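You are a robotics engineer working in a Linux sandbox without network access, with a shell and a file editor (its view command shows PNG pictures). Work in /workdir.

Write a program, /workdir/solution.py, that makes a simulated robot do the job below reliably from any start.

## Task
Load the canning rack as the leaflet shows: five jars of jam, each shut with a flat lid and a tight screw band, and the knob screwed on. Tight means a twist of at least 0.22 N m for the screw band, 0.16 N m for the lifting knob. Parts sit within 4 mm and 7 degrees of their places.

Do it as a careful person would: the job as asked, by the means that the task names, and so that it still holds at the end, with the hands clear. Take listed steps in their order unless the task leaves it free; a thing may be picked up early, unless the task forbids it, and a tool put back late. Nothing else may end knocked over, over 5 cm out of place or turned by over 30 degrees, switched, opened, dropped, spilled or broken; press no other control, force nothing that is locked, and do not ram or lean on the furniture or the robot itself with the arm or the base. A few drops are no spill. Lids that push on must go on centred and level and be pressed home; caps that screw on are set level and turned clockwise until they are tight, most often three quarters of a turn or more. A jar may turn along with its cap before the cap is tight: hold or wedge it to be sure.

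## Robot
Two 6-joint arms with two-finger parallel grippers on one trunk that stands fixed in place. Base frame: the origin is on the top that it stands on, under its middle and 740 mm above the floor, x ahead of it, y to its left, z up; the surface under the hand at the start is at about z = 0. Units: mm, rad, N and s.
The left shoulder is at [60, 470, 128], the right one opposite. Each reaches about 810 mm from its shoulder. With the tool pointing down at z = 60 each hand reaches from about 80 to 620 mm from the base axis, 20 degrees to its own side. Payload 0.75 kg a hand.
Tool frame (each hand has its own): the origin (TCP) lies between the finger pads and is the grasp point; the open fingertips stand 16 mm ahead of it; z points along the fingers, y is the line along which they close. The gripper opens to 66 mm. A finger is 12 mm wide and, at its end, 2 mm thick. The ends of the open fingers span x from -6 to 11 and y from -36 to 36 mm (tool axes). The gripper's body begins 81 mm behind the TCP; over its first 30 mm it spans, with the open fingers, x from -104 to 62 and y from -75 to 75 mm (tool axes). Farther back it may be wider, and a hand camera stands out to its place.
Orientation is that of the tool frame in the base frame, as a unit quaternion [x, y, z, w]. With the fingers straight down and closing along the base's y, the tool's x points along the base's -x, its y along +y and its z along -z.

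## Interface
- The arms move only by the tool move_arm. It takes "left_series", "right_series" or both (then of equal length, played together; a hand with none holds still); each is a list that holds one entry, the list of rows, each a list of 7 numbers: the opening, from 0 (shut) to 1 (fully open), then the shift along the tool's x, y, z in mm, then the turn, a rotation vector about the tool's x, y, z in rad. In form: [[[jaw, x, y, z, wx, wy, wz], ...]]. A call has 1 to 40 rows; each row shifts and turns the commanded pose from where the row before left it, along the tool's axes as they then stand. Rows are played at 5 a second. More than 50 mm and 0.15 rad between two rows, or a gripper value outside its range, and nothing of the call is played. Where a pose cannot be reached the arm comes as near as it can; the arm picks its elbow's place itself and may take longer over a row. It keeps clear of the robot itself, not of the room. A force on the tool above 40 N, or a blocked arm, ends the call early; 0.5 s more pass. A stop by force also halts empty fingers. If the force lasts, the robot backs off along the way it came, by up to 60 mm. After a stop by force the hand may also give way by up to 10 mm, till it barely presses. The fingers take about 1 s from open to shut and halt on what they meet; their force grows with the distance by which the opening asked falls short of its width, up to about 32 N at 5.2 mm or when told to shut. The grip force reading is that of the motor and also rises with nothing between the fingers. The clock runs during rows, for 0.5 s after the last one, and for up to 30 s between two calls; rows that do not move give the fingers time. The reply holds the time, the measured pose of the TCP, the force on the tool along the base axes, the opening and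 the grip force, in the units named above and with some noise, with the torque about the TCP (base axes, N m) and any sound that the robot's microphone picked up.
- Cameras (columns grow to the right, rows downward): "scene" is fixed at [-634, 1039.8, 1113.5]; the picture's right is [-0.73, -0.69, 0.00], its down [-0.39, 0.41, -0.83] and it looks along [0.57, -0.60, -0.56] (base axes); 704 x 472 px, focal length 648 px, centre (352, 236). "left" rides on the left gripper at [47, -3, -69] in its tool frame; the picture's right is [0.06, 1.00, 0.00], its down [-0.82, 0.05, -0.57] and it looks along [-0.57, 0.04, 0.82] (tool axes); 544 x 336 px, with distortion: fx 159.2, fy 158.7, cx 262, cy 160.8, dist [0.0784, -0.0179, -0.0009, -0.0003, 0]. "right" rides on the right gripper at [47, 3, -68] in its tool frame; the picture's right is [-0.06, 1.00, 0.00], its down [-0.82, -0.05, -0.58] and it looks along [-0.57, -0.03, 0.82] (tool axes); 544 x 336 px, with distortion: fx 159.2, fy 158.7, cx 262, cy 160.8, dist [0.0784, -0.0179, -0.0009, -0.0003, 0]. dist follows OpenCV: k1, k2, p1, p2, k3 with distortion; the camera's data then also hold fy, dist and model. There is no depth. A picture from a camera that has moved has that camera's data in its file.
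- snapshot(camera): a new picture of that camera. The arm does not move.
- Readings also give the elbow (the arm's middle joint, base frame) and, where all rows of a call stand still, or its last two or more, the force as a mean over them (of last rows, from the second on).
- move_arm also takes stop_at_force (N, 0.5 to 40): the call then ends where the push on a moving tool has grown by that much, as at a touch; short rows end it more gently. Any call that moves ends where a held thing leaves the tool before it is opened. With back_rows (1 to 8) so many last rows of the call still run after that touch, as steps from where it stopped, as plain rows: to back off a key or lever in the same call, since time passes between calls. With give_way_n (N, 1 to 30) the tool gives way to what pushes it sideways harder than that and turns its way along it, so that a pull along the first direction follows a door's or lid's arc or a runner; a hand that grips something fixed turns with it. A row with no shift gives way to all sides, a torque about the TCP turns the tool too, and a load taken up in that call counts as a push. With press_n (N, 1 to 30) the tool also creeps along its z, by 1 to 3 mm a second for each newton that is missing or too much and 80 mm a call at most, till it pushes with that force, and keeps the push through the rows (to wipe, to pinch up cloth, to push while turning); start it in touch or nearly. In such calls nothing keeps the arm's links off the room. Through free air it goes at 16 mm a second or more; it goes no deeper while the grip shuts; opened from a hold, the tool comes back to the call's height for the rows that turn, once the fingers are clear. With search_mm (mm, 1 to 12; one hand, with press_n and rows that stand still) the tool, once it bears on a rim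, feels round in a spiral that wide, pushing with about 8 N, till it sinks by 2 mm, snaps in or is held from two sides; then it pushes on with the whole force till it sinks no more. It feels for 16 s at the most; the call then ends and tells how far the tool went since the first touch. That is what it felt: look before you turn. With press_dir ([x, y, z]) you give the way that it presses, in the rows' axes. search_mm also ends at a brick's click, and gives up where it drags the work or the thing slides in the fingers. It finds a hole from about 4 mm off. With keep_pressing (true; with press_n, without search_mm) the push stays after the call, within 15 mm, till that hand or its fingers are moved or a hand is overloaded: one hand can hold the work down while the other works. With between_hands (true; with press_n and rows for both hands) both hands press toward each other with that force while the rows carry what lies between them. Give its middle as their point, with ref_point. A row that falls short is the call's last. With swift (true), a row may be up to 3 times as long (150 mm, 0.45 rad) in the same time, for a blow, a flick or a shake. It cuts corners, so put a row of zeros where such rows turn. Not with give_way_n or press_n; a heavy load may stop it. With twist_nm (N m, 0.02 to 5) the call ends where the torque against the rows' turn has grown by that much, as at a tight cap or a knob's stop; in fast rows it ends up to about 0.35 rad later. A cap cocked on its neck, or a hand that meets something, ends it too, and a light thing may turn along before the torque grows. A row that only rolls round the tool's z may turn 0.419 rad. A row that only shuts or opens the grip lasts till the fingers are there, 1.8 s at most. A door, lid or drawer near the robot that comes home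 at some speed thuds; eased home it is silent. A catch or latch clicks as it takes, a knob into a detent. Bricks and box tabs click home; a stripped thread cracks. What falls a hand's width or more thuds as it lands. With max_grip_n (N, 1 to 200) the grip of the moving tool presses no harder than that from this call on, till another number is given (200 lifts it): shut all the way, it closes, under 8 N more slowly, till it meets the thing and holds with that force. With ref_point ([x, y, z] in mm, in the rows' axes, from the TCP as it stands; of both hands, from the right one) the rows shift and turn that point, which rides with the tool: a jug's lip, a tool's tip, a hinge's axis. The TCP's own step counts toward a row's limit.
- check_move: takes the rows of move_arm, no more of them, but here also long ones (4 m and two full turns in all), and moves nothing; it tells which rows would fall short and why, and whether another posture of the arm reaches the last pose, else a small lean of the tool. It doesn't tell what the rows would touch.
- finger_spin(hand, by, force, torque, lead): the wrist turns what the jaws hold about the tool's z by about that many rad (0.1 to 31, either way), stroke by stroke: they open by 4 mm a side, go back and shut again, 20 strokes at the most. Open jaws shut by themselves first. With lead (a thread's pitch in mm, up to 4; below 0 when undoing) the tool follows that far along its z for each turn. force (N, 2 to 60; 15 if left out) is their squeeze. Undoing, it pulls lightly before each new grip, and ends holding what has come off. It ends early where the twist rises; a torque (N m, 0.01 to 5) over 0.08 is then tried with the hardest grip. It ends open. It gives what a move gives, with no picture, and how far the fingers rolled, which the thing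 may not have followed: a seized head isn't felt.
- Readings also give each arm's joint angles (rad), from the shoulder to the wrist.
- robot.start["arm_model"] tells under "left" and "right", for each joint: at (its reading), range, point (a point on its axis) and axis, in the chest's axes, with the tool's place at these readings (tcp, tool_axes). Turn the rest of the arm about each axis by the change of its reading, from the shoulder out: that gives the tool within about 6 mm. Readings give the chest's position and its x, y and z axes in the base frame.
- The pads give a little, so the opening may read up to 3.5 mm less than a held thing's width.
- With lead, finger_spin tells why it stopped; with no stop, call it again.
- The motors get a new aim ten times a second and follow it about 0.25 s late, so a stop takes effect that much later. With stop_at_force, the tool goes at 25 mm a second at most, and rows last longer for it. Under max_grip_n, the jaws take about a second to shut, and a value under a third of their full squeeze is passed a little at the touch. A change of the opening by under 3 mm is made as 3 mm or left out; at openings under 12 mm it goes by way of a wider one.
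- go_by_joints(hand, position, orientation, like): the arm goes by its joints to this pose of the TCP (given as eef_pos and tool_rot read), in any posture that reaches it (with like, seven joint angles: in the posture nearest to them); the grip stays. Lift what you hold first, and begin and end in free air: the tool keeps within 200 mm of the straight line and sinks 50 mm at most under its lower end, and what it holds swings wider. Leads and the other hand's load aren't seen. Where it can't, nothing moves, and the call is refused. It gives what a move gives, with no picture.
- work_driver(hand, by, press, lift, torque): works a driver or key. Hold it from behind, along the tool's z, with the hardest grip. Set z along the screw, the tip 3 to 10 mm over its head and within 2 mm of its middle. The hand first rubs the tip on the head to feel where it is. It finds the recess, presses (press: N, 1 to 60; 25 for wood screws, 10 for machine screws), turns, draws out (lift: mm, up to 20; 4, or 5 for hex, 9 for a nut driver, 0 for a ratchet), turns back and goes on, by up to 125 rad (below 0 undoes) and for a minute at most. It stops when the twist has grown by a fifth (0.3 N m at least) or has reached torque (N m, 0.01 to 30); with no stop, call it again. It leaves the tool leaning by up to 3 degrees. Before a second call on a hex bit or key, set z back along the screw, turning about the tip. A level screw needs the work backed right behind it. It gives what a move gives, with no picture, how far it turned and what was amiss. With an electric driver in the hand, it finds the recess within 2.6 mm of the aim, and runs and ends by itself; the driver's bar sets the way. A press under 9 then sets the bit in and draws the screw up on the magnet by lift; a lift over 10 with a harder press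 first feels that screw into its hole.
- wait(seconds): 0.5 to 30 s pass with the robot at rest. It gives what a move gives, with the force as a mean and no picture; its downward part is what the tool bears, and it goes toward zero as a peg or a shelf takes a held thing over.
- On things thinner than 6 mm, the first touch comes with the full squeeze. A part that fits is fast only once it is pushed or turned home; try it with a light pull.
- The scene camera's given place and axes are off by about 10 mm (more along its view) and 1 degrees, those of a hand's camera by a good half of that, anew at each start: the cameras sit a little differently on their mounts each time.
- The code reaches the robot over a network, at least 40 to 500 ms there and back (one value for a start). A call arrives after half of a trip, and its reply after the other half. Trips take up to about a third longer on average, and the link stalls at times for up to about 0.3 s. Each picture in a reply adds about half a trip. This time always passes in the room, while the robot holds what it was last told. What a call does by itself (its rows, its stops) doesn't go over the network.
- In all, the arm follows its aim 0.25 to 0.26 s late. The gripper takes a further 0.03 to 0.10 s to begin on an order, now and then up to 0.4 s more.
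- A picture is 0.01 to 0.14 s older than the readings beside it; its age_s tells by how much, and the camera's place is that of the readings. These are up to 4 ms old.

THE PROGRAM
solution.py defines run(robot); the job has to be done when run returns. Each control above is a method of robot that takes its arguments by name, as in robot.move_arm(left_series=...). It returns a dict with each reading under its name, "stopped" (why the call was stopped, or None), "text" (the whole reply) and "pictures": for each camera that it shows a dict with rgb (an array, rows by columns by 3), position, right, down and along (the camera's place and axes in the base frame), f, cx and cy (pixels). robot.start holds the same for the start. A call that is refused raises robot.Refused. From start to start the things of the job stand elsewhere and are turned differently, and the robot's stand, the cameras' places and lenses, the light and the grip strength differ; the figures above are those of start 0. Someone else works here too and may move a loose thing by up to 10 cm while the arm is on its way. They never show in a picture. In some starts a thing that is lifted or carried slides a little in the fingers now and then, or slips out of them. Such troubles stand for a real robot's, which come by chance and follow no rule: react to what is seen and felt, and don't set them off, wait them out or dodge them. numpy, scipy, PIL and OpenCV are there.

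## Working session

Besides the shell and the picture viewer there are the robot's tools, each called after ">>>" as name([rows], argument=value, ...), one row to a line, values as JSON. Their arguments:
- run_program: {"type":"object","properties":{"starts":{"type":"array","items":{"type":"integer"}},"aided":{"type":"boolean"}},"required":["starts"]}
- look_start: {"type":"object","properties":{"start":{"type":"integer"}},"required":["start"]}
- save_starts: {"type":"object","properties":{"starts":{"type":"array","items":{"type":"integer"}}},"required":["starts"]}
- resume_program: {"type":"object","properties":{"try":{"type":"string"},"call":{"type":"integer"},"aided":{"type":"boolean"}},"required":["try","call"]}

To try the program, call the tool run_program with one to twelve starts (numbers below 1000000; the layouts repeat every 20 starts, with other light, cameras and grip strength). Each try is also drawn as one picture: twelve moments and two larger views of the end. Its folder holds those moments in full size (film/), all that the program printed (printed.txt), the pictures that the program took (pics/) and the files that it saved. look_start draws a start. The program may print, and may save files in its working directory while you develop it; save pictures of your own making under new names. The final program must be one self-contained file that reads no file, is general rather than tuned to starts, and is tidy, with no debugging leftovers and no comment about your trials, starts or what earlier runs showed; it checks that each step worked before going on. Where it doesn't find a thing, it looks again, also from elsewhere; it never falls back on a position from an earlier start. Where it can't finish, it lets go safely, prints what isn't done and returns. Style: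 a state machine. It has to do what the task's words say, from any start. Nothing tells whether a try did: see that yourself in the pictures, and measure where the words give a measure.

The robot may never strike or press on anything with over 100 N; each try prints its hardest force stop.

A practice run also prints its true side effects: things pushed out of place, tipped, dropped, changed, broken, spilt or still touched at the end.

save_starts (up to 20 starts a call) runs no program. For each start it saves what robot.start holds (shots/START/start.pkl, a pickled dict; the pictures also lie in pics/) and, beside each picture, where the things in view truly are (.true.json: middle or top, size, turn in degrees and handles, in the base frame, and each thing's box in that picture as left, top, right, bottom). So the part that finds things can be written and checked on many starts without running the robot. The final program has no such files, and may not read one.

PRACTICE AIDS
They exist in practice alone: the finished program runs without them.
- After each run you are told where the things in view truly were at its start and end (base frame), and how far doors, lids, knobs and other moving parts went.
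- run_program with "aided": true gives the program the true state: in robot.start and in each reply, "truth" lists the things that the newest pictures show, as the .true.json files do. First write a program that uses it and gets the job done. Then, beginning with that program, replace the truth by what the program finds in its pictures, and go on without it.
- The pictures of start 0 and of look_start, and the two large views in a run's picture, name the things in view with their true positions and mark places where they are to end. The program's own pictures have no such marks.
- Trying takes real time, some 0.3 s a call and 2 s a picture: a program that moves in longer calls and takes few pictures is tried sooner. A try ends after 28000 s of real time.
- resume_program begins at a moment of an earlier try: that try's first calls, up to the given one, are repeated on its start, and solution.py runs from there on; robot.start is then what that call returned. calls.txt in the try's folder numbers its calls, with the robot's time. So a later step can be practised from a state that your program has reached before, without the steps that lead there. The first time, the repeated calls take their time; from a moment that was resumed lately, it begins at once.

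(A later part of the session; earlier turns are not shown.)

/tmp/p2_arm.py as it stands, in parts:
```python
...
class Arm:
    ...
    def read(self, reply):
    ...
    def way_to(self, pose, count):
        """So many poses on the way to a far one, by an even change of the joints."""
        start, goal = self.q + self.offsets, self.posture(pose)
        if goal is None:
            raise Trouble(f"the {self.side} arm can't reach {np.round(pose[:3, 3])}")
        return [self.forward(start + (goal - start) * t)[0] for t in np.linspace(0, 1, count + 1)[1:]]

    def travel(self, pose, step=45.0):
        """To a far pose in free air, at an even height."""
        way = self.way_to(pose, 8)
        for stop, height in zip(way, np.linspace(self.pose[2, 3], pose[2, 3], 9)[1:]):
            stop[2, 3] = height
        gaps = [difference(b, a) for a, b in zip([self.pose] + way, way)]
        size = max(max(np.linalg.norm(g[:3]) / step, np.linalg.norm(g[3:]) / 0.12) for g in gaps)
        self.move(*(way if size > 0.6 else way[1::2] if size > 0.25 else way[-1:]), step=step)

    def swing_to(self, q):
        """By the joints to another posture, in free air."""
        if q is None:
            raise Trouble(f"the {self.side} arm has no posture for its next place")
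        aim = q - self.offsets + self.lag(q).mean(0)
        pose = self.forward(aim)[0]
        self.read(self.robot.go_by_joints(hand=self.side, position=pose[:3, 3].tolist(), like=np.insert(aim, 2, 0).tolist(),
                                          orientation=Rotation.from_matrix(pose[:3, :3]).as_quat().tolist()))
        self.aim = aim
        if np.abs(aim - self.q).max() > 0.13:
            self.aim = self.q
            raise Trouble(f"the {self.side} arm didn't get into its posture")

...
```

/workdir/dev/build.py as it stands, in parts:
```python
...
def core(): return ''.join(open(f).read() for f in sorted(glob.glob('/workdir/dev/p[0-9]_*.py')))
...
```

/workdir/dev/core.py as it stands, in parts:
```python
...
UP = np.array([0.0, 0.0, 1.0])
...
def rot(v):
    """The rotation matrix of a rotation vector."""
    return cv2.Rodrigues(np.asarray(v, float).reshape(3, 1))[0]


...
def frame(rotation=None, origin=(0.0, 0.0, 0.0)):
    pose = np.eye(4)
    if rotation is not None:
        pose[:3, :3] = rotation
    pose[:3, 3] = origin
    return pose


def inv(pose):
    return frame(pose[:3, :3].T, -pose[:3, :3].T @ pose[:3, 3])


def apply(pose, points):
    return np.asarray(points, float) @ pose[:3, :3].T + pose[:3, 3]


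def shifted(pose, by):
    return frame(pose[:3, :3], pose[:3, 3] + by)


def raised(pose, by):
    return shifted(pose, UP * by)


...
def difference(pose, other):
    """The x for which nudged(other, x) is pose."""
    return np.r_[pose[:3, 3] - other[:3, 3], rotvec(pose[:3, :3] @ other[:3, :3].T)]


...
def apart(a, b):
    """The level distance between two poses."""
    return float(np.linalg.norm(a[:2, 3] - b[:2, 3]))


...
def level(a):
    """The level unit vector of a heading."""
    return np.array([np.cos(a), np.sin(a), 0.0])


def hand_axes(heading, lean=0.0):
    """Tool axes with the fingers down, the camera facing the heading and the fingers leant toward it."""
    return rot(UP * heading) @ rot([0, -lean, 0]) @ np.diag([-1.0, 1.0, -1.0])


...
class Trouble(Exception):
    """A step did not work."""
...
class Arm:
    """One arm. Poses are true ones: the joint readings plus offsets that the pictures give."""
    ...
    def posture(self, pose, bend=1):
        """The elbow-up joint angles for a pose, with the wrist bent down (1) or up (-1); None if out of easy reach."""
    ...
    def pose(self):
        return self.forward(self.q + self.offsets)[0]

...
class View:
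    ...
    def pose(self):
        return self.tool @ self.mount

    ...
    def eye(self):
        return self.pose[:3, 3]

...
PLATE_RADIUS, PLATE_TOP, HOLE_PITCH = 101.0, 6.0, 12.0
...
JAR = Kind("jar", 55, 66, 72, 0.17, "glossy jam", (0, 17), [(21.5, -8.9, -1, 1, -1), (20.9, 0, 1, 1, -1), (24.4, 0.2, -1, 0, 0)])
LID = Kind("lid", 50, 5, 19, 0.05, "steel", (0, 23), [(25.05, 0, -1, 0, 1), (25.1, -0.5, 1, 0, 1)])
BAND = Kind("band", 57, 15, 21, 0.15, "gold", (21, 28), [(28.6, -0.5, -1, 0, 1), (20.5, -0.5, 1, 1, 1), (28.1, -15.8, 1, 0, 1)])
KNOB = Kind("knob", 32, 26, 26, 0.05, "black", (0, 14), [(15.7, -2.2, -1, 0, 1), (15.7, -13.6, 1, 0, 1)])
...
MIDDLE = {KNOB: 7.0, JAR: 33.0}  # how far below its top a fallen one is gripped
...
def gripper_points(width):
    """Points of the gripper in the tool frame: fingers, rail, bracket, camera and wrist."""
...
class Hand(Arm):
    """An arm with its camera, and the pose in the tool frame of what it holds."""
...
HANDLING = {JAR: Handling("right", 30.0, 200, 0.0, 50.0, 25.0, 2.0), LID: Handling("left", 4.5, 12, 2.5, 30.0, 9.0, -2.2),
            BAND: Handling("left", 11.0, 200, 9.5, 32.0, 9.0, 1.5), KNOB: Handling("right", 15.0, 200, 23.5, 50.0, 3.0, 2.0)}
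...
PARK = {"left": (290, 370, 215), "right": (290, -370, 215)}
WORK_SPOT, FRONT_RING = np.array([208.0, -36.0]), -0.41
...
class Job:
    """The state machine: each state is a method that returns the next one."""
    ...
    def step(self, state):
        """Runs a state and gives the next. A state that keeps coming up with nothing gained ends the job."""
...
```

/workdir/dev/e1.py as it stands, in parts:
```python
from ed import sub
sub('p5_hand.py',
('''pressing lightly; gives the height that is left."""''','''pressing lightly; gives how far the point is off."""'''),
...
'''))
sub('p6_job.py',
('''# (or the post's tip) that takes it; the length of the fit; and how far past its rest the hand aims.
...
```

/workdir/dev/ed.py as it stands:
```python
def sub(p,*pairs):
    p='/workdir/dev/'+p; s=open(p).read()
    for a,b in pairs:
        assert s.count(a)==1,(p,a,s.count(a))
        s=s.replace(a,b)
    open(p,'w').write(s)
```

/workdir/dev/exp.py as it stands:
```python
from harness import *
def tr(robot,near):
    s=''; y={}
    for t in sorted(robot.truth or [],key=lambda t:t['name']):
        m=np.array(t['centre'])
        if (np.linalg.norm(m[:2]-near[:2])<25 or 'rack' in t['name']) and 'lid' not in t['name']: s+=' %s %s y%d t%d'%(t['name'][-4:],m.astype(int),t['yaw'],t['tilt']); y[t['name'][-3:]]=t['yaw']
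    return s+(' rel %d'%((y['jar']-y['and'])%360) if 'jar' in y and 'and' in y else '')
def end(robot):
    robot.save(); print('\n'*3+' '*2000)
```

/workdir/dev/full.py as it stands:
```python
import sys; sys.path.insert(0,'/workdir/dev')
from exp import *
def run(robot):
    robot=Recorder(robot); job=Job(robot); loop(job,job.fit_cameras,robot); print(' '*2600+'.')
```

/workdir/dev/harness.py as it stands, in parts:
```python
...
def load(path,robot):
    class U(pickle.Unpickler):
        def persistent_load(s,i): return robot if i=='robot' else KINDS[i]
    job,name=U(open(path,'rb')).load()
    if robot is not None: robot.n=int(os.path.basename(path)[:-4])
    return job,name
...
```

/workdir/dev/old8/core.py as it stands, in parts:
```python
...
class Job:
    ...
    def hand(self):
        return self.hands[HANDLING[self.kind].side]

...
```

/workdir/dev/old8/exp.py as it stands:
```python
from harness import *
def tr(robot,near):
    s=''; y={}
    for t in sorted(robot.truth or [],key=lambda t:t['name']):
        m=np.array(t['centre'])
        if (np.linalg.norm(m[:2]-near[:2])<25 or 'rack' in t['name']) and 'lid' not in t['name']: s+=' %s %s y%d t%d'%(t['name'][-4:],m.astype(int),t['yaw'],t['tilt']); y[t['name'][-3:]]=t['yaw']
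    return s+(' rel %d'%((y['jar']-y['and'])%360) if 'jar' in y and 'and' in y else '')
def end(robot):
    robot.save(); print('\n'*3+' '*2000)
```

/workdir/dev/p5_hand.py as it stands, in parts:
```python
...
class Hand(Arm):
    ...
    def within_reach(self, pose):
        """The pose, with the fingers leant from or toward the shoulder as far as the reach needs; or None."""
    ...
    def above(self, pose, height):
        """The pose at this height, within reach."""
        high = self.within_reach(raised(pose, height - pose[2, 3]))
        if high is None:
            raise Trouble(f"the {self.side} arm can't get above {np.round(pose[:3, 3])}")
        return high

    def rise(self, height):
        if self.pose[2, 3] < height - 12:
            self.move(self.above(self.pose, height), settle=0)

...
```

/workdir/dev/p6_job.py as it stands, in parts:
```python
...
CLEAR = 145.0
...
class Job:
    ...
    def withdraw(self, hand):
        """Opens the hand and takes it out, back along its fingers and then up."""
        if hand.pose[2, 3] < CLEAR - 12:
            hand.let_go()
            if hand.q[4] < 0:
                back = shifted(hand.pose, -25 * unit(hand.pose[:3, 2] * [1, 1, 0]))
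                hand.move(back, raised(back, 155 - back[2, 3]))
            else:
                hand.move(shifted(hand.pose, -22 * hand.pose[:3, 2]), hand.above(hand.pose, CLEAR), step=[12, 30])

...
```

```bash
cd /workdir && cp solution.py dev/final_033.py && ls runs/033_start194 runs/033_start194/pics | head -70 && tail -75 runs/033_start194/calls.txt | cut -c1-170 | head -60
```

```text
runs/033_start194:
calls.txt
film
film.png
pics
printed.txt
solution.py

runs/033_start194/pics:
000_left.json
000_left.png
000_right.json
000_right.png
000_scene.json
000_scene.png
001_right.json
001_right.png
003_right.json
003_right.png
005_right.json
005_right.png
008_left.json
008_left.png
011_left.json
011_left.png
013_left.json
013_left.png
019_left.json
019_left.png
021_left.json
021_left.png
024_left.json
024_left.png
026_left.json
026_left.png
029_left.json
029_left.png
033_right.json
033_right.png
036_right.json
036_right.png
039_right.json
039_right.png
041_right.json
041_right.png
044_right.json
044_right.png
046_right.json
046_right.png
049_right.json
049_right.png
051_right.json
051_right.png
054_right.json
054_right.png
071_right.json
071_right.png
074_right.json
074_right.png
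076_right.json
076_right.png
085_right.json
085_right.png
087_right.json
087_right.png
100_right.json
100_right.png
102_right.json
102_right.png
105_right.json
100 193.1 s move_arm
101 195.1 s move_arm
102 195.5 s snapshot
103 197.4 s move_arm
104 199.2 s move_arm
105 200.8 s move_arm
106 202.3 s move_arm
107 203.9 s move_arm
108 205.8 s move_arm
109 207.5 s move_arm
110 209.4 s move_arm
111 211.5 s move_arm
112 213.9 s move_arm
113 214.5 s snapshot
114 219.6 s move_arm
115 220.0 s snapshot
116 222.5 s move_arm
117 222.9 s snapshot
118 224.4 s move_arm
119 226.3 s move_arm
120 228.0 s move_arm
121 229.5 s move_arm
122 231.0 s move_arm
123 232.8 s move_arm
124 234.8 s move_arm
125 235.2 s snapshot
126 241.4 s move_arm
127 241.8 s snapshot
128 244.2 s move_arm
129 245.9 s move_arm
130 248.0 s move_arm
131 249.7 s move_arm
132 251.4 s move_arm
133 253.6 s move_arm
134 255.9 s move_arm
135 256.4 s snapshot
136 259.6 s move_arm
137 260.0 s snapshot
138 262.5 s move_arm
139 262.9 s snapshot
140 264.4 s move_arm
141 265.5 s move_arm
142 267.4 s move_arm
143 268.6 s move_arm
144 269.7 s move_arm
145 271.6 s move_arm
146 272.8 s move_arm
147 273.9 s move_arm
148 275.8 s move_arm
149 277.0 s move_arm
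150 278.1 s move_arm
151 280.1 s move_arm
152 281.2 s move_arm
153 282.3 s move_arm
154 284.2 s move_arm
155 285.3 s move_arm
156 286.4 s move_arm
157 288.3 s move_arm
158 289.5 s move_arm
159 290.8 s move_arm
```

View /workdir/runs/033_start194/film.png

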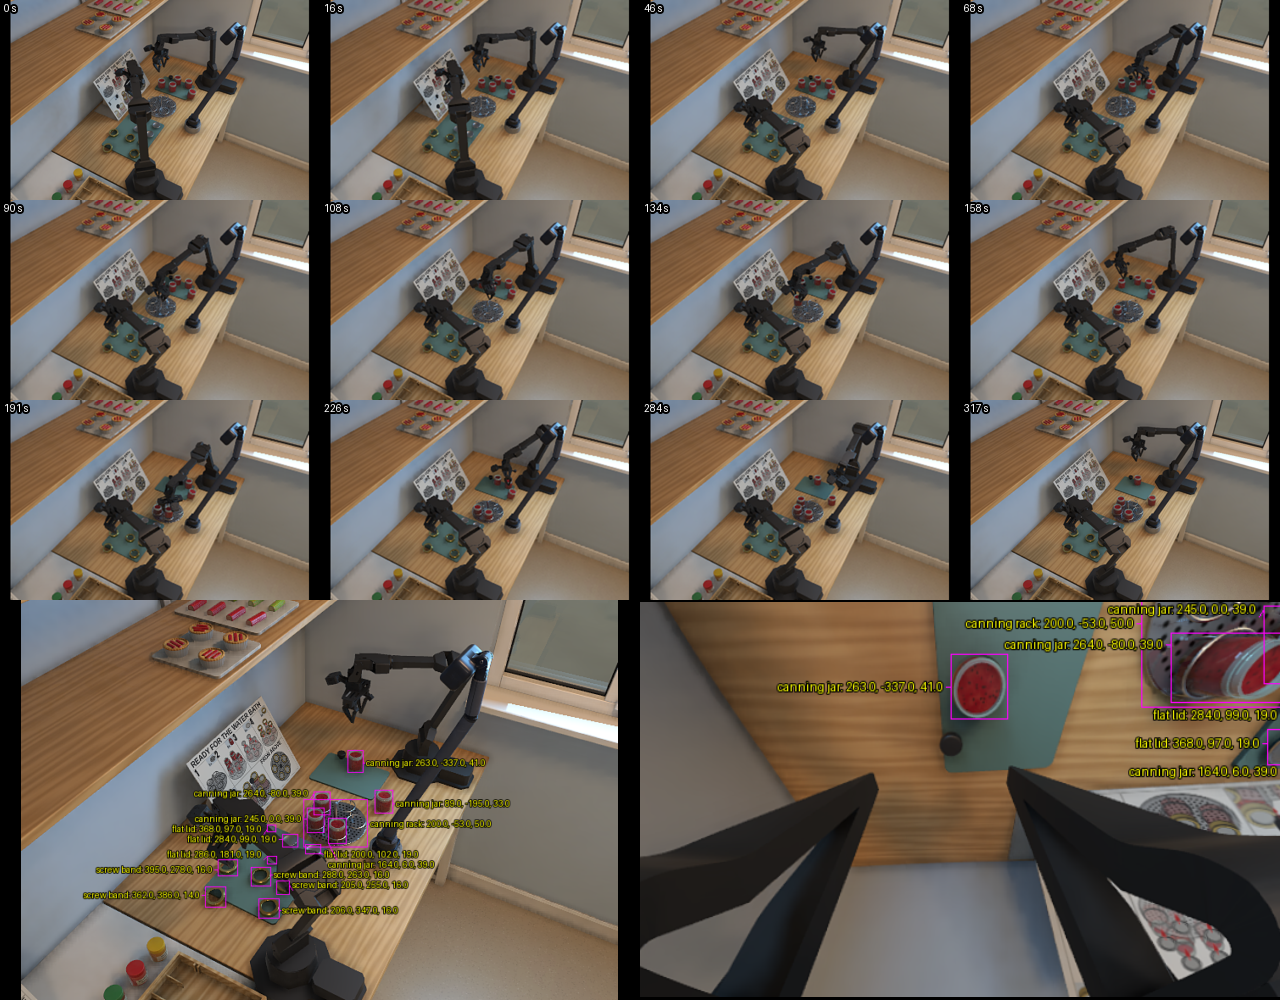

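```bash
cd /workdir && cat dev/pics.py && ls runs/033_start194/pics | grep png | tail -12 && python3 - <<'EOF'
import json,glob,numpy as np,cv2
fs=sorted(glob.glob('/workdir/runs/033_start194/pics/*_right.png'))
sel=[f for f in fs if int(f.split('/')[-1][:3]) in (49,51,115,117,137,139)]
for f in sel:
    j=json.load(open(f[:-3]+'json')); print(f[-13:],{k:np.round(j[k],2).tolist() for k in ('position','along')})
im=[cv2.imread(f) for f in sel]
while len(im)%3: im.append(im[0]*0)
cv2.imwrite('/workdir/v/a.png',np.vstack([np.hstack(im[i:i+3]) for i in range(0,len(im),3)]))
EOF
```

```text
"""pics.py dir from to [cols] [scale]: sheet of the snapshots"""
import sys; sys.path.insert(0,'/workdir/dev')
from rec import *; from sheet import sheet
d=sys.argv[1]; R=[tuple(map(int,r.split('-'))) for r in sys.argv[2].split(',')]; ims=[];lab=[]
for n,k,r in read_log('/workdir/runs/'+d)[1:]:
    if n=='snapshot' and any(a<=k['n']<=b for a,b in R): ims.append(r['pictures'][k['camera']]['rgb']); lab.append('%d %s'%(k['n'],k['tag']))
sheet(ims,'/workdir/v/a.png',int(sys.argv[3]) if len(sys.argv)>3 else 3,float(sys.argv[4]) if len(sys.argv)>4 else 1.0,labels=lab)
105_right.png
116_right.png
119_right.png
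128_right.png
141_right.png
143_right.png
145_right.png
154_right.png
157_right.png
166_right.png
168_right.png
170_right.png
049_right.png {'position': [167.1, -194.1, 319.3], 'along': [0.42, 0.39, -0.82]}
051_right.png {'position': [142.8, -94.9, 313.3], 'along': [0.62, -0.07, -0.78]}
```

View /workdir/v/a.png

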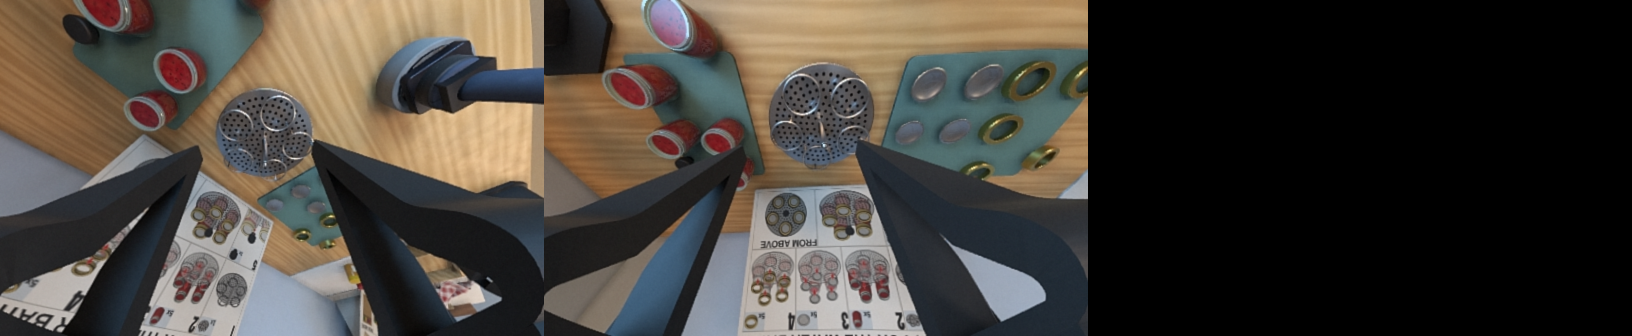

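```bash
cd /workdir && python3 - <<'EOF'
import json,glob,numpy as np,cv2
fs=sorted(glob.glob('/workdir/runs/033_start194/pics/*_right.png'))
sel=[f for f in fs if int(f.split('/')[-1][:3]) in (166,168,170)]
for f in sel:
    j=json.load(open(f[:-3]+'json')); print(f[-13:],{k:np.round(j[k],2).tolist() for k in ('position','along','right')})
im=[cv2.imread(f) for f in sel]
cv2.imwrite('/workdir/v/a.png',np.hstack(im))
EOF
```

```text
166_right.png {'position': [283.0, -99.7, 224.6], 'along': [-0.2, 0.29, -0.94], 'right': [-0.79, -0.62, -0.03]}
168_right.png {'position': [103.8, -283.2, 239.2], 'along': [0.19, 0.42, -0.89], 'right': [-0.96, 0.27, -0.08]}
170_right.png {'position': [82.5, -285.9, 182.1], 'along': [0.36, 0.53, -0.77], 'right': [-0.93, 0.26, -0.26]}
```

View /workdir/v/a.png

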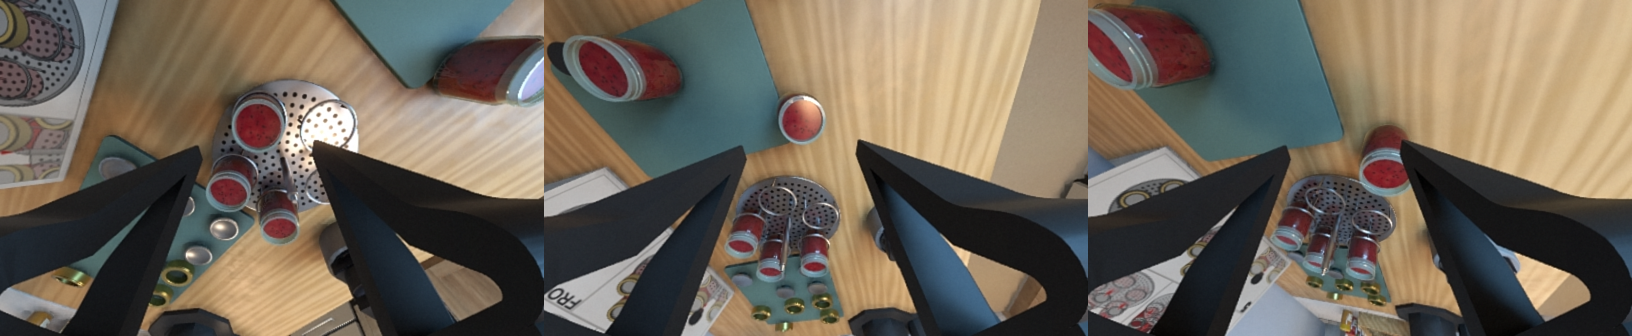

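```bash
cd /workdir && ls shots | tr '\n' ' '; ls shots/0 shots/0/pics; python3 - <<'EOF'
import json
j=json.load(open('/workdir/shots/0/pics/000_scene.true.json'))
print(str(j)[:700])
EOF
sed -n 130,270p dev/p4_things.py
```

```text
0 1 10 11 12 13 14 15 16 17 18 19 2 3 4 5 6 7 8 9 shots/0:
pics
start.pkl

shots/0/pics:
000_left.json
000_left.png
000_left.true.json
000_right.json
000_right.png
000_right.true.json
000_scene.json
000_scene.png
000_scene.true.json
{'time_s': 0.0, 'things': [{'name': 'canning rack', 'centre': [404.0, -63.0, 50.0], 'size': [208.0, 208.0, 100.0], 'yaw': -89.0, 'tilt': 0, 'foot_top_z': [0.0, 100.0], 'box': [318, 227, 389, 277]}, {'name': 'canning jar', 'centre': [288.0, -244.0, 41.0], 'size': [55.0, 55.0, 66.0], 'yaw': 36.0, 'tilt': 0, 'foot_top_z': [8.0, 74.0], 'box': [414, 220, 433, 246]}, {'name': 'flat lid', 'centre': [291.0, 107.0, 19.0], 'size': [50.0, 50.0, 5.0], 'yaw': 90.0, 'tilt': 0, 'foot_top_z': [16.0, 21.0], 'box': [331, 289, 350, 301]}, {'name': 'canning jar', 'centre': [383.0, -258.0, 41.0], 'size': [55.0, 55.0, 66.0], 'yaw': 93.0, 'tilt': 0, 'foot_top_z': [8.0, 74.0], 'box': [392, 206, 411, 233]}, {'name':
    return rot(tilt * np.cross(UP, level(way)))


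def paint(parts, pose, eye, middle, size):
    """Seen from above round a place: for each cell, the number (from 1) of the part that the eye sees there, or 0."""
    shape = np.zeros((size, size), np.uint8)
    sights = [apply(pose, part) - eye for part in parts]
    for k in np.argsort([-np.linalg.norm(rays.mean(0)) for rays in sights]):
        cells = (eye + sights[k] * (middle[2] - eye[2]) / sights[k][:, 2:] - middle + size / 2)[:, 1::-1]
        cv2.fillConvexPoly(shape, cv2.convexHull((16 * cells).astype(np.int32)), int(k) + 1, shift=4)
    return shape


def best_rest(match, middle, depth, starts, spread, rounds):
    """The pose that matches best, and how well, by a random search from each (tilt, way); its middle lies at this depth."""
    def pose_of(x):
        return reaching(tilted_axes(*x[3:]), -depth * UP, middle + x[:3])

    draws, fits = np.random.default_rng(0), []
    for tilt, way in starts:
        x = np.array([0, 0, 0, tilt, way])
        for width in np.geomspace(1, 0.1, rounds):
            x = max([x, *(x + width * np.array(spread) * draws.normal(size=(30, 5)))], key=lambda v: match(pose_of(v)))
        fits.append((pose_of(x), match(pose_of(x)) - 0.01 * tilt))
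    return max(fits, key=lambda f: f[1])


def fit_knob(views, middle):
    """The pose of the knob near a place, whichever way up it rests, and the share of its outline that shows there."""
    patches, several = [(view.eye, dark_edges(view, middle)) for view in views], len(views) > 1

    def match(pose):
        shapes = [(paint(KNOB_PARTS, pose, eye, middle, len(edges)) > 0, edges) for eye, edges in patches]
        return np.mean([edges[shape].sum() / (3.8 * np.sqrt(shape.sum() + 50)) for shape, edges in shapes])

    starts = [(0, 0), (np.pi, 0), *product((1.1, LYING[KNOB]), np.arange(0, 6, np.pi / 4))]
    return best_rest(match, middle, 10, starts, [5, 5, 4 * several, 0, 0.4], 24 if several else 4)


def jar_marks(view, middle):
    """Seen from above round a place: how each cell speaks for the background and for each part of a jar."""
    jam, seen, _ = view.plan(view.colours["glossy jam"], middle - 60, middle + 59.5, middle[2], 1.0)
    blue = view.plan(np.log(view.rgb[..., 2] + 5), middle - 60, middle + 59.5, middle[2], 1.0)[0]
    pale = np.clip((blue - np.median(blue[jam < 0.5])) / 0.3, 0, 1)
    return seen * np.array([0 * jam, jam / 2, 2 * jam - 1, pale * (1 - jam) - jam, 2 * jam - 1])


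def fit_fallen_jar(views, middle):
    """The pose of a jar that lies or leans near a place, and how much of it the colours bear out."""
    patches, several = [(view.eye, jar_marks(view, middle)) for view in views], len(views) > 1

    def match(pose):
        shapes = [(paint(JAR_PARTS, pose, eye, middle, marks.shape[1]), marks) for eye, marks in patches]
        return np.mean([np.take_along_axis(marks, shape[None], 0).sum() for shape, marks in shapes]) / 2800

    starts = product((0.7, LYING[JAR]), np.arange(0, 6, np.pi / 3))
    return best_rest(match, middle, JAR.height / 2, starts, [7, 7, 5 * several, 0.15 * several, 0.4], 20 if several else 6)


def resting(kind, place, tilt, way):
    """The pose of a jar or the knob at rest on a place, with its top tilted toward a heading."""
    axes = tilted_axes(tilt, way)
    points = np.vstack(KNOB_PARTS) if kind is KNOB else hull((kind.width / 2, 0), (kind.width / 2, -kind.height))
    return frame(axes, place + MIDDLE[kind] * axes[:, 2] * [1, 1, 0] - (points @ axes[2]).min() * UP)


def disc(inside, outside, cell):
    steps = np.arange(-np.ceil(outside / cell), np.ceil(outside / cell) + 1) * cell
    radii = np.hypot(*np.meshgrid(steps, steps))
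    kernel = ((radii >= inside) & (radii <= outside)).astype(np.float32)
    return kernel / kernel.sum()


def likely_places(kind, view, low, high, height):
    """Places at this height where a patch of the kind's colour and size shows, the best first."""
    colour, seen, points = view.plan(view.colours[kind.colour], np.subtract(low, 40), np.add(high, 40), height, 2.0)
    seen = (seen & (np.linalg.norm((points - view.eye)[..., :2], axis=2) < 1.7 * (view.eye[2] - height))).astype(np.float32)

    def share(inside, outside):
        kernel = disc(inside, outside, 2.0)
        shown = cv2.filter2D(seen, -1, kernel, borderType=cv2.BORDER_CONSTANT)
        return cv2.filter2D(colour * seen, -1, kernel, borderType=cv2.BORDER_CONSTANT) / (shown + 0.02), shown

    inside, outside = kind.face
    score, shown = share(inside, outside)
    score = score - 0.8 * share(outside + 5, outside + 10)[0] - (0.3 * share(0, inside - 7)[0] if inside else 0)
    score = blur(np.where(shown > 0.7, score, 0), 1.0)
    peaks = (score == ndimage.maximum_filter(score, 11)) & (score > 0.3)
    places = points[peaks][np.argsort(-score[peaks])]
    return [p for p in places if (p[:2] > low).all() and (p[:2] < high).all()][:12]


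def share_of(view, colour, pose, radii):
    """How much of these circles round the pose's origin has the colour, of what the view shows of them."""
    uv = view.project(RADIAL * np.reshape(radii, (-1, 1, 1)), pose).reshape(-1, 2)
    shown = view.shows(uv)
    return float(sample(view.colours[colour], uv)[shown].sum() / max(shown.sum(), 1))


def face_share(kind, view, pose):
    inside, outside = kind.face
    return share_of(view, kind.colour, pose, np.linspace(inside + 1.5, outside - 3, 3))


def is_there(kind, view, pose, quality):
    """Tells whether a fit bears a thing out. Glare may take the colour of its face."""
    return pose[2, 3] > kind.height - 7 and (quality > 0.85 or (quality > 0.6 and face_share(kind, view, pose) > 0.3))


def find_things(kind, view, low, high, *guesses):
    """The things of a kind that the view shows at the guesses or in a stretch of the table: (pose, quality) each."""
    found, heights = [], [kind.top, kind.height] if kind is LID else [kind.top]  # a lid may have fallen off its stand
    places = [place for height in heights for place in likely_places(kind, view, low, high, height)]
    for place in places + [guess[:3, 3] for guess in guesses]:
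        if any(np.linalg.norm(pose[:3, 3] - place) < 0.6 * kind.width for pose, _ in found):
            continue
        if kind is KNOB:
            pose, quality = fit_knob([view], place - 6 * UP)
            pose = frame(origin=[*apply(pose, -7 * UP)[:2], kind.top])
        else:
            pose, quality = fit_standing(kind, view, frame(origin=place), 4, kind.slant)
        if quality < 0.6 or not kind.height - 8 < pose[2, 3] < kind.top + 14 or (kind is not KNOB and face_share(kind, view, pose) < 0.4):
            continue
        table = share_of(view, "table", frame(origin=pose[:3, 3]), kind.width / 2 + np.array([10, 18]))
        if table > (0.8 if pose[0, 3] > FAR_SIDE else 0.35) or (kind is KNOB and quality > 0.68 and pose[0, 3] < FAR_SIDE):
            found.append((pose, quality))
    return found


def find_fallen_jars(view, low, high):
    """The middles of the jars in a stretch of the table that the view shows and that aren't left out of it."""
    found = []
    for place in likely_places(JAR, view, low, high, MAT_TOP + JAR.width / 2)[:4]:
        pose, quality = fit_fallen_jar([view], place)
        middle = apply(pose, -MIDDLE[JAR] * UP)
        print('    fallen?', middle, pose[:3, 2], '%.2f' % quality)  #dbg
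        if quality > 0.6 and middle[0] < FAR_SIDE and all(np.linalg.norm(middle - other) > 45 for other in found):
            found.append(middle)
    return found
```

```bash
cd /workdir && cat > dev/dry.py <<'EOF'
"""dev only: kinematics-only dry run of one loading step with a moved thing. dry.py first count [kinds]"""
import sys,pickle,json,io,contextlib,time; sys.path.insert(0,'/workdir/dev')
import core
from core import *
np.set_printoptions(precision=1,suppress=True,linewidth=200)
class Dry:
    class Refused(Exception): pass
    def __init__(s,start): s.start=start
class V:
    def __init__(s,hand): s.tool=hand.pose; s.eye=(hand.pose@hand.mount)[:3,3]
    def hide(s,*a): pass
W={}
def follow(self,track,free=True,settle=2):
    for q in track:
        self.q=q; W['check'](self)
    self.aim=self.q
def swing_to(self,q):
    if q is None: raise Trouble('no posture')
    self.q=self.aim=q
def grip(self,width,force=200): self.width=width
def let_go(self): self.kind=None; self.width=66.; self.jaw=1.
def take(self,kind,thing,force):
    self.width=kind.width; self.kind,self.held,self.sureness=kind,inv(self.pose)@thing,.6
    W['things']=[t for t in W['things'] if apart(t[1],thing)>10]
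Arm.follow=follow; Arm.swing_to=swing_to; Arm.play=lambda s,r,**o:True; Hand.grip=grip; Hand.let_go=let_go; Hand.take=take
Hand.look=lambda s:V(s); Hand.check_hold=lambda s,v:True; Job.follow_rack=lambda s,v,e:True
core.find_things=lambda kind,view,low,high,*g:[(p,.95) for k,p in W['things'] if k is kind and (p[:2,3]>low).all() and (p[:2,3]<high).all() and np.linalg.norm(p[:2,3]-view.eye[:2])<1.1*(view.eye[2]-p[2,3])]
core.find_fallen_jars=lambda *a:[]
def fit_standing(kind,view,guess,*a):
    if W['move']: W['move'](guess); W['move']=None
    near=[p for k,p in W['things'] if k is kind and apart(p,guess)<10]
    return (near[0],.9) if near else (guess,0.)
core.fit_standing=fit_standing; core.is_there=lambda k,v,p,q:q>.6; core.fit_thing=lambda k,v,g,s,**o:(g,.9); core.face_share=lambda *a:1.; core.share_of=lambda *a:0.
core.fit_knob=lambda views,m:(frame(origin=m+MIDDLE[KNOB]*UP),.9)
KN={'canning jar':JAR,'flat lid':LID,'screw band':BAND}
def layout(L):
    things=[]
    for cam in ('scene','left','right'):
        for t in json.load(open(f'/workdir/shots/{L}/pics/000_{cam}.true.json'))['things']:
            if t['name'] in KN:
                k=KN[t['name']]; p=frame(origin=[*t['centre'][:2],t['centre'][2]+k.height/2])
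                if all(apart(p,o)>5 for _,o in things): things.append((k,p))
    return things
def trial(seed,kinds,verbose=False):
    r=np.random.default_rng(seed); L=seed%20; kind=kinds[r.integers(len(kinds))]
    job=Job(Dry(pickle.load(open(f'/workdir/shots/{L}/start.pkl','rb')))); things=layout(L)
    jars=np.array([p[:2,3] for k,p in things if k is JAR]); far=jars[:,0].max()
    things.append((KNOB,frame(origin=[far+r.uniform(10,30),jars[:,1].min()-r.uniform(-5,15),26])))
    if min(apart(things[-1][1],p) for k,p in things[:-1])<48: things[-1][1][0,3]+=35
    job.rack=frame(rot(UP*(FRONT_RING-np.pi/2)),[*(WORK_SPOT+r.uniform(-8,8,2)),0])
    stage={JAR:0,LID:1,BAND:2,KNOB:5}[kind]; n=0 if kind is KNOB else int(r.integers(5))
    order=sorted(job.slots,key=lambda s:-np.linalg.norm(apply(job.rack,s.place)-job.hands[HANDLING[kind].side].shoulder))
    for i,s in enumerate(order):
        s.stage=stage+(i<n); s.rims={side:frame(origin=apply(job.rack,s.place)) for side in ('left','right')}
    gone=(JAR,LID,BAND)[:stage]; mine=sorted([t for t in things if t[0] is kind],key=lambda t:apart(t[1],job.rack))
    W['things']=[t for t in things if t[0] not in gone and not any(t is m for m in mine[:n])]
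    for k,p in W['things']: job.loose[k].append((p,.9))
    info={'gap':99}
    def move(guess):
        i=min(range(len(W['things'])),key=lambda i:apart(W['things'][i][1],guess)); k,p=W['things'][i]
        for _ in range(200):
            q=shifted(p,r.uniform(40,100)*level(r.uniform(0,7)))
            if all(apart(q,o)>(k.width+k2.width)/2+18 for j,(k2,o) in enumerate(W['things']) if j!=i) and apart(q,job.rack)>PLATE_RADIUS+k.width/2+15 and np.hypot(*q[:2,3])>120 and q[0,3]<far+60 and all(np.linalg.norm(q[:2,3]-h.shoulder[:2])>170 for h in job.hands.values()):
                W['things'][i]=(k,q); info['to']=q[:3,3]; return
    def check(hand):
        if hand.pose[2,3]>135: return
        pts=apply(hand.pose,gripper_points(hand.width))
        for k,p in W['things']:
            gap=np.maximum(np.linalg.norm(pts[:,:2]-p[:2,3],axis=1)-k.width/2,pts[:,2]-p[2,3]).min()
            if gap<info['gap']: info['gap'],info['at']=gap,(info['state'],k.name)
    W['move'],W['check']=move,check
    for h in job.hands.values(): h.q=h.posture(frame(hand_axes(0),PARK[h.side]))
    out=io.StringIO(); state=job.plan; start=sum(s.stage for s in job.slots)
    if kind is KNOB: Job.thread_takes=staticmethod(lambda h,s:True)
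    with contextlib.redirect_stdout(out):
        while state and state!=job.give_up and sum(s.stage for s in job.slots+[job.post])==start:
            info['state']=state.__name__; print('[',state.__name__); state=job.step(state)
    ok=sum(s.stage for s in job.slots+[job.post])>start
    tr=[l for l in out.getvalue().splitlines() if not l.startswith((' ','[')) and "isn't where" not in l]
    if verbose: print(out.getvalue())
    if not ok or tr or info['gap']<-1: print(seed,'L',L,kind.name,n,'OK' if ok else 'FAIL',info.get('to'),'gap %.0f'%info['gap'],info.get('at'),list(dict.fromkeys(tr))[:2],flush=True)
    return ok
if __name__=='__main__':
    a,n=int(sys.argv[1]),int(sys.argv[2]); kinds=[{'j':JAR,'l':LID,'b':BAND,'k':KNOB}[c] for c in (sys.argv[3] if len(sys.argv)>3 else 'jjlbk')]
    t=time.time(); oks=[trial(s,kinds,n==1) for s in range(a,a+n)]; print(sum(oks),'of',n,'%.0f s'%(time.time()-t))
EOF
export OMP_NUM_THREADS=1 OPENBLAS_NUM_THREADS=1; (timeout 500 python3 dev/dry.py 0 50 > /tmp/d0.txt 2>&1 &) ; timeout 500 python3 dev/dry.py 50 50 > /tmp/d1.txt 2>&1; sleep 20; cut -c1-230 /tmp/d0.txt /tmp/d1.txt
```

```text
44 L 4 band 0 FAIL [235.9 259.8  23.5] gap 26 ('pick', 'band') ["recover: the left arm can't reach [229. 331.  88.]"]
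49 of 50 57 s
50 of 50 76 s
```

```bash
cd /workdir && export OMP_NUM_THREADS=1 OPENBLAS_NUM_THREADS=1; (timeout 560 python3 dev/dry.py 100 350 > /tmp/d0.txt 2>&1 &) ; timeout 560 python3 dev/dry.py 500 350 > /tmp/d1.txt 2>&1; sleep 10; cut -c1-230 /tmp/d0.txt /tmp/d1.txt
```

```text
108 L 8 jar 4 FAIL [ 281.9 -366.1   72. ] gap 26 ('pick', 'jar') ["find: the right arm can't reach [ 240. -362.  166.]"]
317 L 17 jar 4 FAIL [ 285.  -302.3   71. ] gap 26 ('pick', 'jar') ["find: the right arm can't reach [ 225. -307.  177.]"]
374 L 14 band 0 FAIL [177.1 172.8  23.5] gap 26 ('pick', 'band') ["recover: the left arm can't reach [200. 263.  88.]"]
396 L 16 band 1 FAIL [250.8 414.5  23.5] gap 26 ('pick', 'band') ["recover: the left arm can't reach [256. 348.  88.]"]
431 L 11 band 0 FAIL [199.1 292.5  23.5] gap 26 ('pick', 'band') ["recover: the left arm can't reach [235. 329.  89.]"]
528 L 8 jar 4 FAIL [ 196.7 -348.8   72. ] gap 26 ('pick', 'jar') ["find: the right arm can't reach [ 221. -377.  153.]", "find: the right arm can't reach [ 240. -362.  166.]"]
614 L 14 band 0 FAIL [182.7 204.9  23.5] gap 27 ('pick', 'band') ["recover: the left arm can't reach [199. 263.  89.]"]
628 L 8 jar 4 FAIL [ 232.  -305.9   72. ] gap 26 ('pick', 'jar') ["find: the right arm can't reach [ 240. -362.  166.]"]
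347 of 350 461 s
```

```bash
cd /workdir && cat /tmp/d1.txt | tail -2 | cut -c1-200; cat > /tmp/e2.py <<'EOF'
import sys; sys.path.insert(0,'/workdir/dev')
from ed import sub
s=open('/workdir/dev/p2_arm.py').read()
a=s.index('    def travel(self, pose, step=45.0):'); b=s.index('    def swing_to(self, q):')
open('/workdir/dev/p2_arm.py','w').write(s[:a]+s[b:])
sub('p5_hand.py',
("""    def rise(self, height):""",
'''    def eased(self, pose):
        """A pose on the way, leant into easy reach where that can be done."""
        leant = self.within_reach(pose)
        return pose if leant is None else leant

    def travel(self, pose, step=45.0):
        """To a far pose in free air, at an even height."""
        heights = np.linspace(self.pose[2, 3], pose[2, 3], 9)[1:]
        way = [self.eased(raised(stop, height - stop[2, 3])) for stop, height in zip(self.way_to(pose, 8), heights)]
        gaps = [difference(b, a) for a, b in zip([self.pose] + way, way)]
        size = max(max(np.linalg.norm(g[:3]) / step, np.linalg.norm(g[3:]) / 0.12) for g in gaps)
        self.move(*(way if size > 0.6 else way[1::2] if size > 0.25 else way[-1:]), step=step)

    def rise(self, height):'''))
sub('p6_job.py',
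("hand.move(shifted(hand.pose, -22 * hand.pose[:3, 2]), hand.above(hand.pose, CLEAR), step=[12, 30])",
 "hand.move(hand.eased(shifted(hand.pose, -22 * hand.pose[:3, 2])), hand.above(hand.pose, CLEAR), step=[12, 30])"))
EOF
python3 /tmp/e2.py && python3 dev/build.py && export OMP_NUM_THREADS=1 && cd dev && python3 - <<'EOF' 2>&1 | cut -c1-220
import dry
from dry import *
print([trial(s,[JAR,JAR,LID,BAND,KNOB]) for s in (44,108,317,374,396,431,528,614,628)])
EOF
```

```text
628 L 8 jar 4 FAIL [ 232.  -305.9   72. ] gap 26 ('pick', 'jar') ["find: the right arm can't reach [ 240. -362.  166.]"]
347 of 350 461 s
[True, True, True, True, True, True, True, True, True]
```

```bash
cd /workdir && export OMP_NUM_THREADS=1 OPENBLAS_NUM_THREADS=1; (timeout 500 python3 dev/dry.py 1000 300 > /tmp/d0.txt 2>&1 &) ; timeout 500 python3 dev/dry.py 1500 300 > /tmp/d1.txt 2>&1; sleep 30; cut -c1-230 /tmp/d0.txt /tmp/d1.txt; cp dev/full.py solution.py
```

```text
300 of 300 361 s
```

>>> run_program(starts=[200,201,202,203,204,205,206,209,210,213,214,216])

```text
start 200: the program ran to its end; ended at 1438 s after 844 calls; force stops 0; side effects: none; picture: runs/034_start200/film.png
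truly, at the start (base frame, mm): canning rack middle [404.0, -63.0, 50.0], turned -89.0 degrees; canning jar middle [288.0, -244.0, 41.0], turned 36.0 degrees; flat lid middle [291.0, 107.0, 19.0], turned 90.0 degrees; canning jar middle [383.0, -258.0, 41.0], turned 93.0 degrees; flat lid middle [375.0, 107.0, 19.0], turned 90.0 degrees; canning jar middle [492.0, -277.0, 41.0], turned -81.0 degrees; flat lid middle [459.0, 107.0, 19.0], turned 90.0 degrees; canning jar middle [302.0, -349.0, 41.0], turned 93.0 degrees; flat lid middle [291.0, 189.0, 19.0], turned 90.0 degrees; canning jar middle [388.0, -344.0, 41.0], turned 93.0 degrees; flat lid middle [375.0, 189.0, 19.0], turned 90.0 degrees; screw band middle [326.0, 266.0, 16.0], turned 90.0 degrees; screw band middle [510.0, 205.0, 13.0], turned 21.0 degrees; screw band middle [451.0, 306.0, 16.0], turned -166.0 degrees; screw band middle [461.0, 402.0, 13.0], turned -116.0 degrees; screw band middle [304.0, 370.0, 16.0], turned -16.0 degrees
truly, at the end (base frame, mm): canning rack middle [211.0, -31.0, 50.0], turned -115.0 degrees; canning jar middle [258.0, 19.0, 39.0], turned -110.0 degrees; flat lid middle [143.0, -42.0, 72.0], turned -41.0 degrees; canning jar middle [179.0, 28.0, 39.0], turned 144.0 degrees; flat lid middle [258.0, 19.0, 72.0], turned -63.0 degrees; canning jar middle [204.0, -98.0, 39.0], turned -163.0 degrees; flat lid middle [179.0, 28.0, 72.0], turned -73.0 degrees; canning jar middle [275.0, -60.0, 39.0], turned 111.0 degrees; flat lid middle [204.0, -98.0, 72.0], turned -46.0 degrees; canning jar middle [143.0, -42.0, 39.0], turned 10.0 degrees; flat lid middle [274.0, -60.0, 72.0], turned -65.0 degrees; screw band middle [275.0, -60.0, 69.0], turned 149.0 degrees; screw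 band middle [258.0, 19.0, 69.0], turned 142.0 degrees; screw band middle [143.0, -42.0, 69.0], turned -53.0 degrees; screw band middle [179.0, 28.0, 69.0], turned 0.0 degrees; screw band middle [204.0, -98.0, 69.0], turned 89.0 degrees
                                                                                                                                                                                                                                                                                                                                                                                                                                                                                                                                                                                                                                                                                                                                                                                                                                                                                                                                                                                                                                                                                                                                                                                                                                                                                                                                                                                                                                                                                                                                                                                                                                                                                                                                                                                                                                                                                                                                                                                                                                                                                                                                                                                                                                                   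                                                                                                                                                                                                                                                                                                                                               .

start 201: the program ran to its end; ended at 1577 s after 822 calls; force stops 0; side effects: none; picture: runs/034_start201/film.png
truly, at the start (base frame, mm): canning rack middle [343.0, -54.0, 50.0], turned -94.0 degrees; canning jar middle [219.0, -230.0, 41.0], turned 155.0 degrees; flat lid middle [228.0, 123.0, 19.0], turned 87.0 degrees; canning jar middle [322.0, -238.0, 41.0], turned 88.0 degrees; flat lid middle [312.0, 118.0, 19.0], turned 87.0 degrees; canning jar middle [440.0, -255.0, 41.0], turned 109.0 degrees; flat lid middle [395.0, 113.0, 19.0], turned 87.0 degrees; canning jar middle [233.0, -320.0, 41.0], turned 88.0 degrees; flat lid middle [233.0, 204.0, 19.0], turned 87.0 degrees; canning jar middle [322.0, -345.0, 41.0], turned -18.0 degrees; flat lid middle [317.0, 199.0, 19.0], turned 87.0 degrees; screw band middle [238.0, 286.0, 16.0], turned 87.0 degrees; screw band middle [314.0, 291.0, 16.0], turned 86.0 degrees; screw band middle [414.0, 212.0, 16.0], turned -145.0 degrees; screw band middle [231.0, 390.0, 16.0], turned 62.0 degrees; screw band middle [418.0, 355.0, 16.0], turned 3.0 degrees
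truly, at the end (base frame, mm): canning rack middle [203.0, -43.0, 50.0], turned -117.0 degrees; canning jar middle [252.0, 6.0, 39.0], turned 35.0 degrees; flat lid middle [252.0, 6.0, 72.0], turned -23.0 degrees; canning jar middle [172.0, 17.0, 39.0], turned 35.0 degrees; flat lid middle [266.0, -73.0, 72.0], turned -60.0 degrees; canning jar middle [136.0, -52.0, 39.0], turned -16.0 degrees; flat lid middle [172.0, 17.0, 72.0], turned -66.0 degrees; canning jar middle [266.0, -73.0, 39.0], turned 35.0 degrees; flat lid middle [193.0, -110.0, 72.0], turned -88.0 degrees; canning jar middle [193.0, -110.0, 39.0], turned -97.0 degrees; flat lid middle [135.0, -52.0, 72.0], turned -77.0 degrees; screw band middle [193.0, -110.0, 69.0], turned -152.0 degrees; screw band middle [266.0, -73.0, 69.0], turned 142.0 degrees; screw band middle [252.0, 6.0, 69.0], turned -7.0 degrees; screw band middle [172.0, 17.0, 69.0], turned 156.0 degrees; screw band middle [136.0, -52.0, 69.0], turned 118.0 degrees
                                                                                                                                                                                                                                                                                                                                                                                                                                                                                                                                                                                                                                                                                                                                                                                                                                                                                                                                                                                                                                                                                                                                                                                                                                                                                                                                                                                                                                        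                                                                                                                                                                                                                                                                                                                                                                                                                                                                                                                                                                                                                                                                                                                                                                                                                                                                                                                                                                                                                                                                                                                                                          .

start 202: the program ran to its end; ended at 1348 s after 800 calls; force stops 0; side effects: none; picture: runs/034_start202/film.png
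truly, at the start (base frame, mm): canning rack middle [361.0, -67.0, 50.0], turned -87.0 degrees; canning jar middle [254.0, -260.0, 41.0], turned 153.0 degrees; flat lid middle [301.0, 101.0, 19.0], turned 93.0 degrees; canning jar middle [367.0, -250.0, 41.0], turned 95.0 degrees; flat lid middle [385.0, 105.0, 19.0], turned 93.0 degrees; canning jar middle [484.0, -291.0, 41.0], turned 39.0 degrees; flat lid middle [469.0, 109.0, 19.0], turned 93.0 degrees; canning jar middle [290.0, -344.0, 41.0], turned 95.0 degrees; flat lid middle [297.0, 183.0, 19.0], turned 93.0 degrees; canning jar middle [400.0, -388.0, 39.0], turned 57.0 degrees; flat lid middle [381.0, 187.0, 19.0], turned 93.0 degrees; screw band middle [293.0, 265.0, 16.0], turned 93.0 degrees; screw band middle [377.0, 269.0, 16.0], turned 93.0 degrees; screw band middle [493.0, 255.0, 16.0], turned -99.0 degrees; screw band middle [289.0, 347.0, 16.0], turned 93.0 degrees; screw band middle [373.0, 351.0, 16.0], turned 93.0 degrees
truly, at the end (base frame, mm): canning rack middle [192.0, -41.0, 50.0], turned -116.0 degrees; canning jar middle [240.0, 11.0, 39.0], turned 44.0 degrees; flat lid middle [255.0, -71.0, 72.0], turned -43.0 degrees; canning jar middle [160.0, 21.0, 39.0], turned 29.0 degrees; flat lid middle [125.0, -53.0, 72.0], turned -77.0 degrees; canning jar middle [125.0, -53.0, 39.0], turned -50.0 degrees; flat lid middle [240.0, 10.0, 72.0], turned -63.0 degrees; canning jar middle [256.0, -71.0, 39.0], turned 41.0 degrees; flat lid middle [159.0, 21.0, 72.0], turned -68.0 degrees; canning jar middle [184.0, -109.0, 39.0], turned -13.0 degrees; flat lid middle [184.0, -110.0, 72.0], turned -82.0 degrees; screw band middle [184.0, -109.0, 69.0], turned 174.0 degrees; screw band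 middle [125.0, -53.0, 69.0], turned 178.0 degrees; screw band middle [240.0, 11.0, 69.0], turned 9.0 degrees; screw band middle [256.0, -71.0, 69.0], turned 175.0 degrees; screw band middle [160.0, 21.0, 69.0], turned -150.0 degrees
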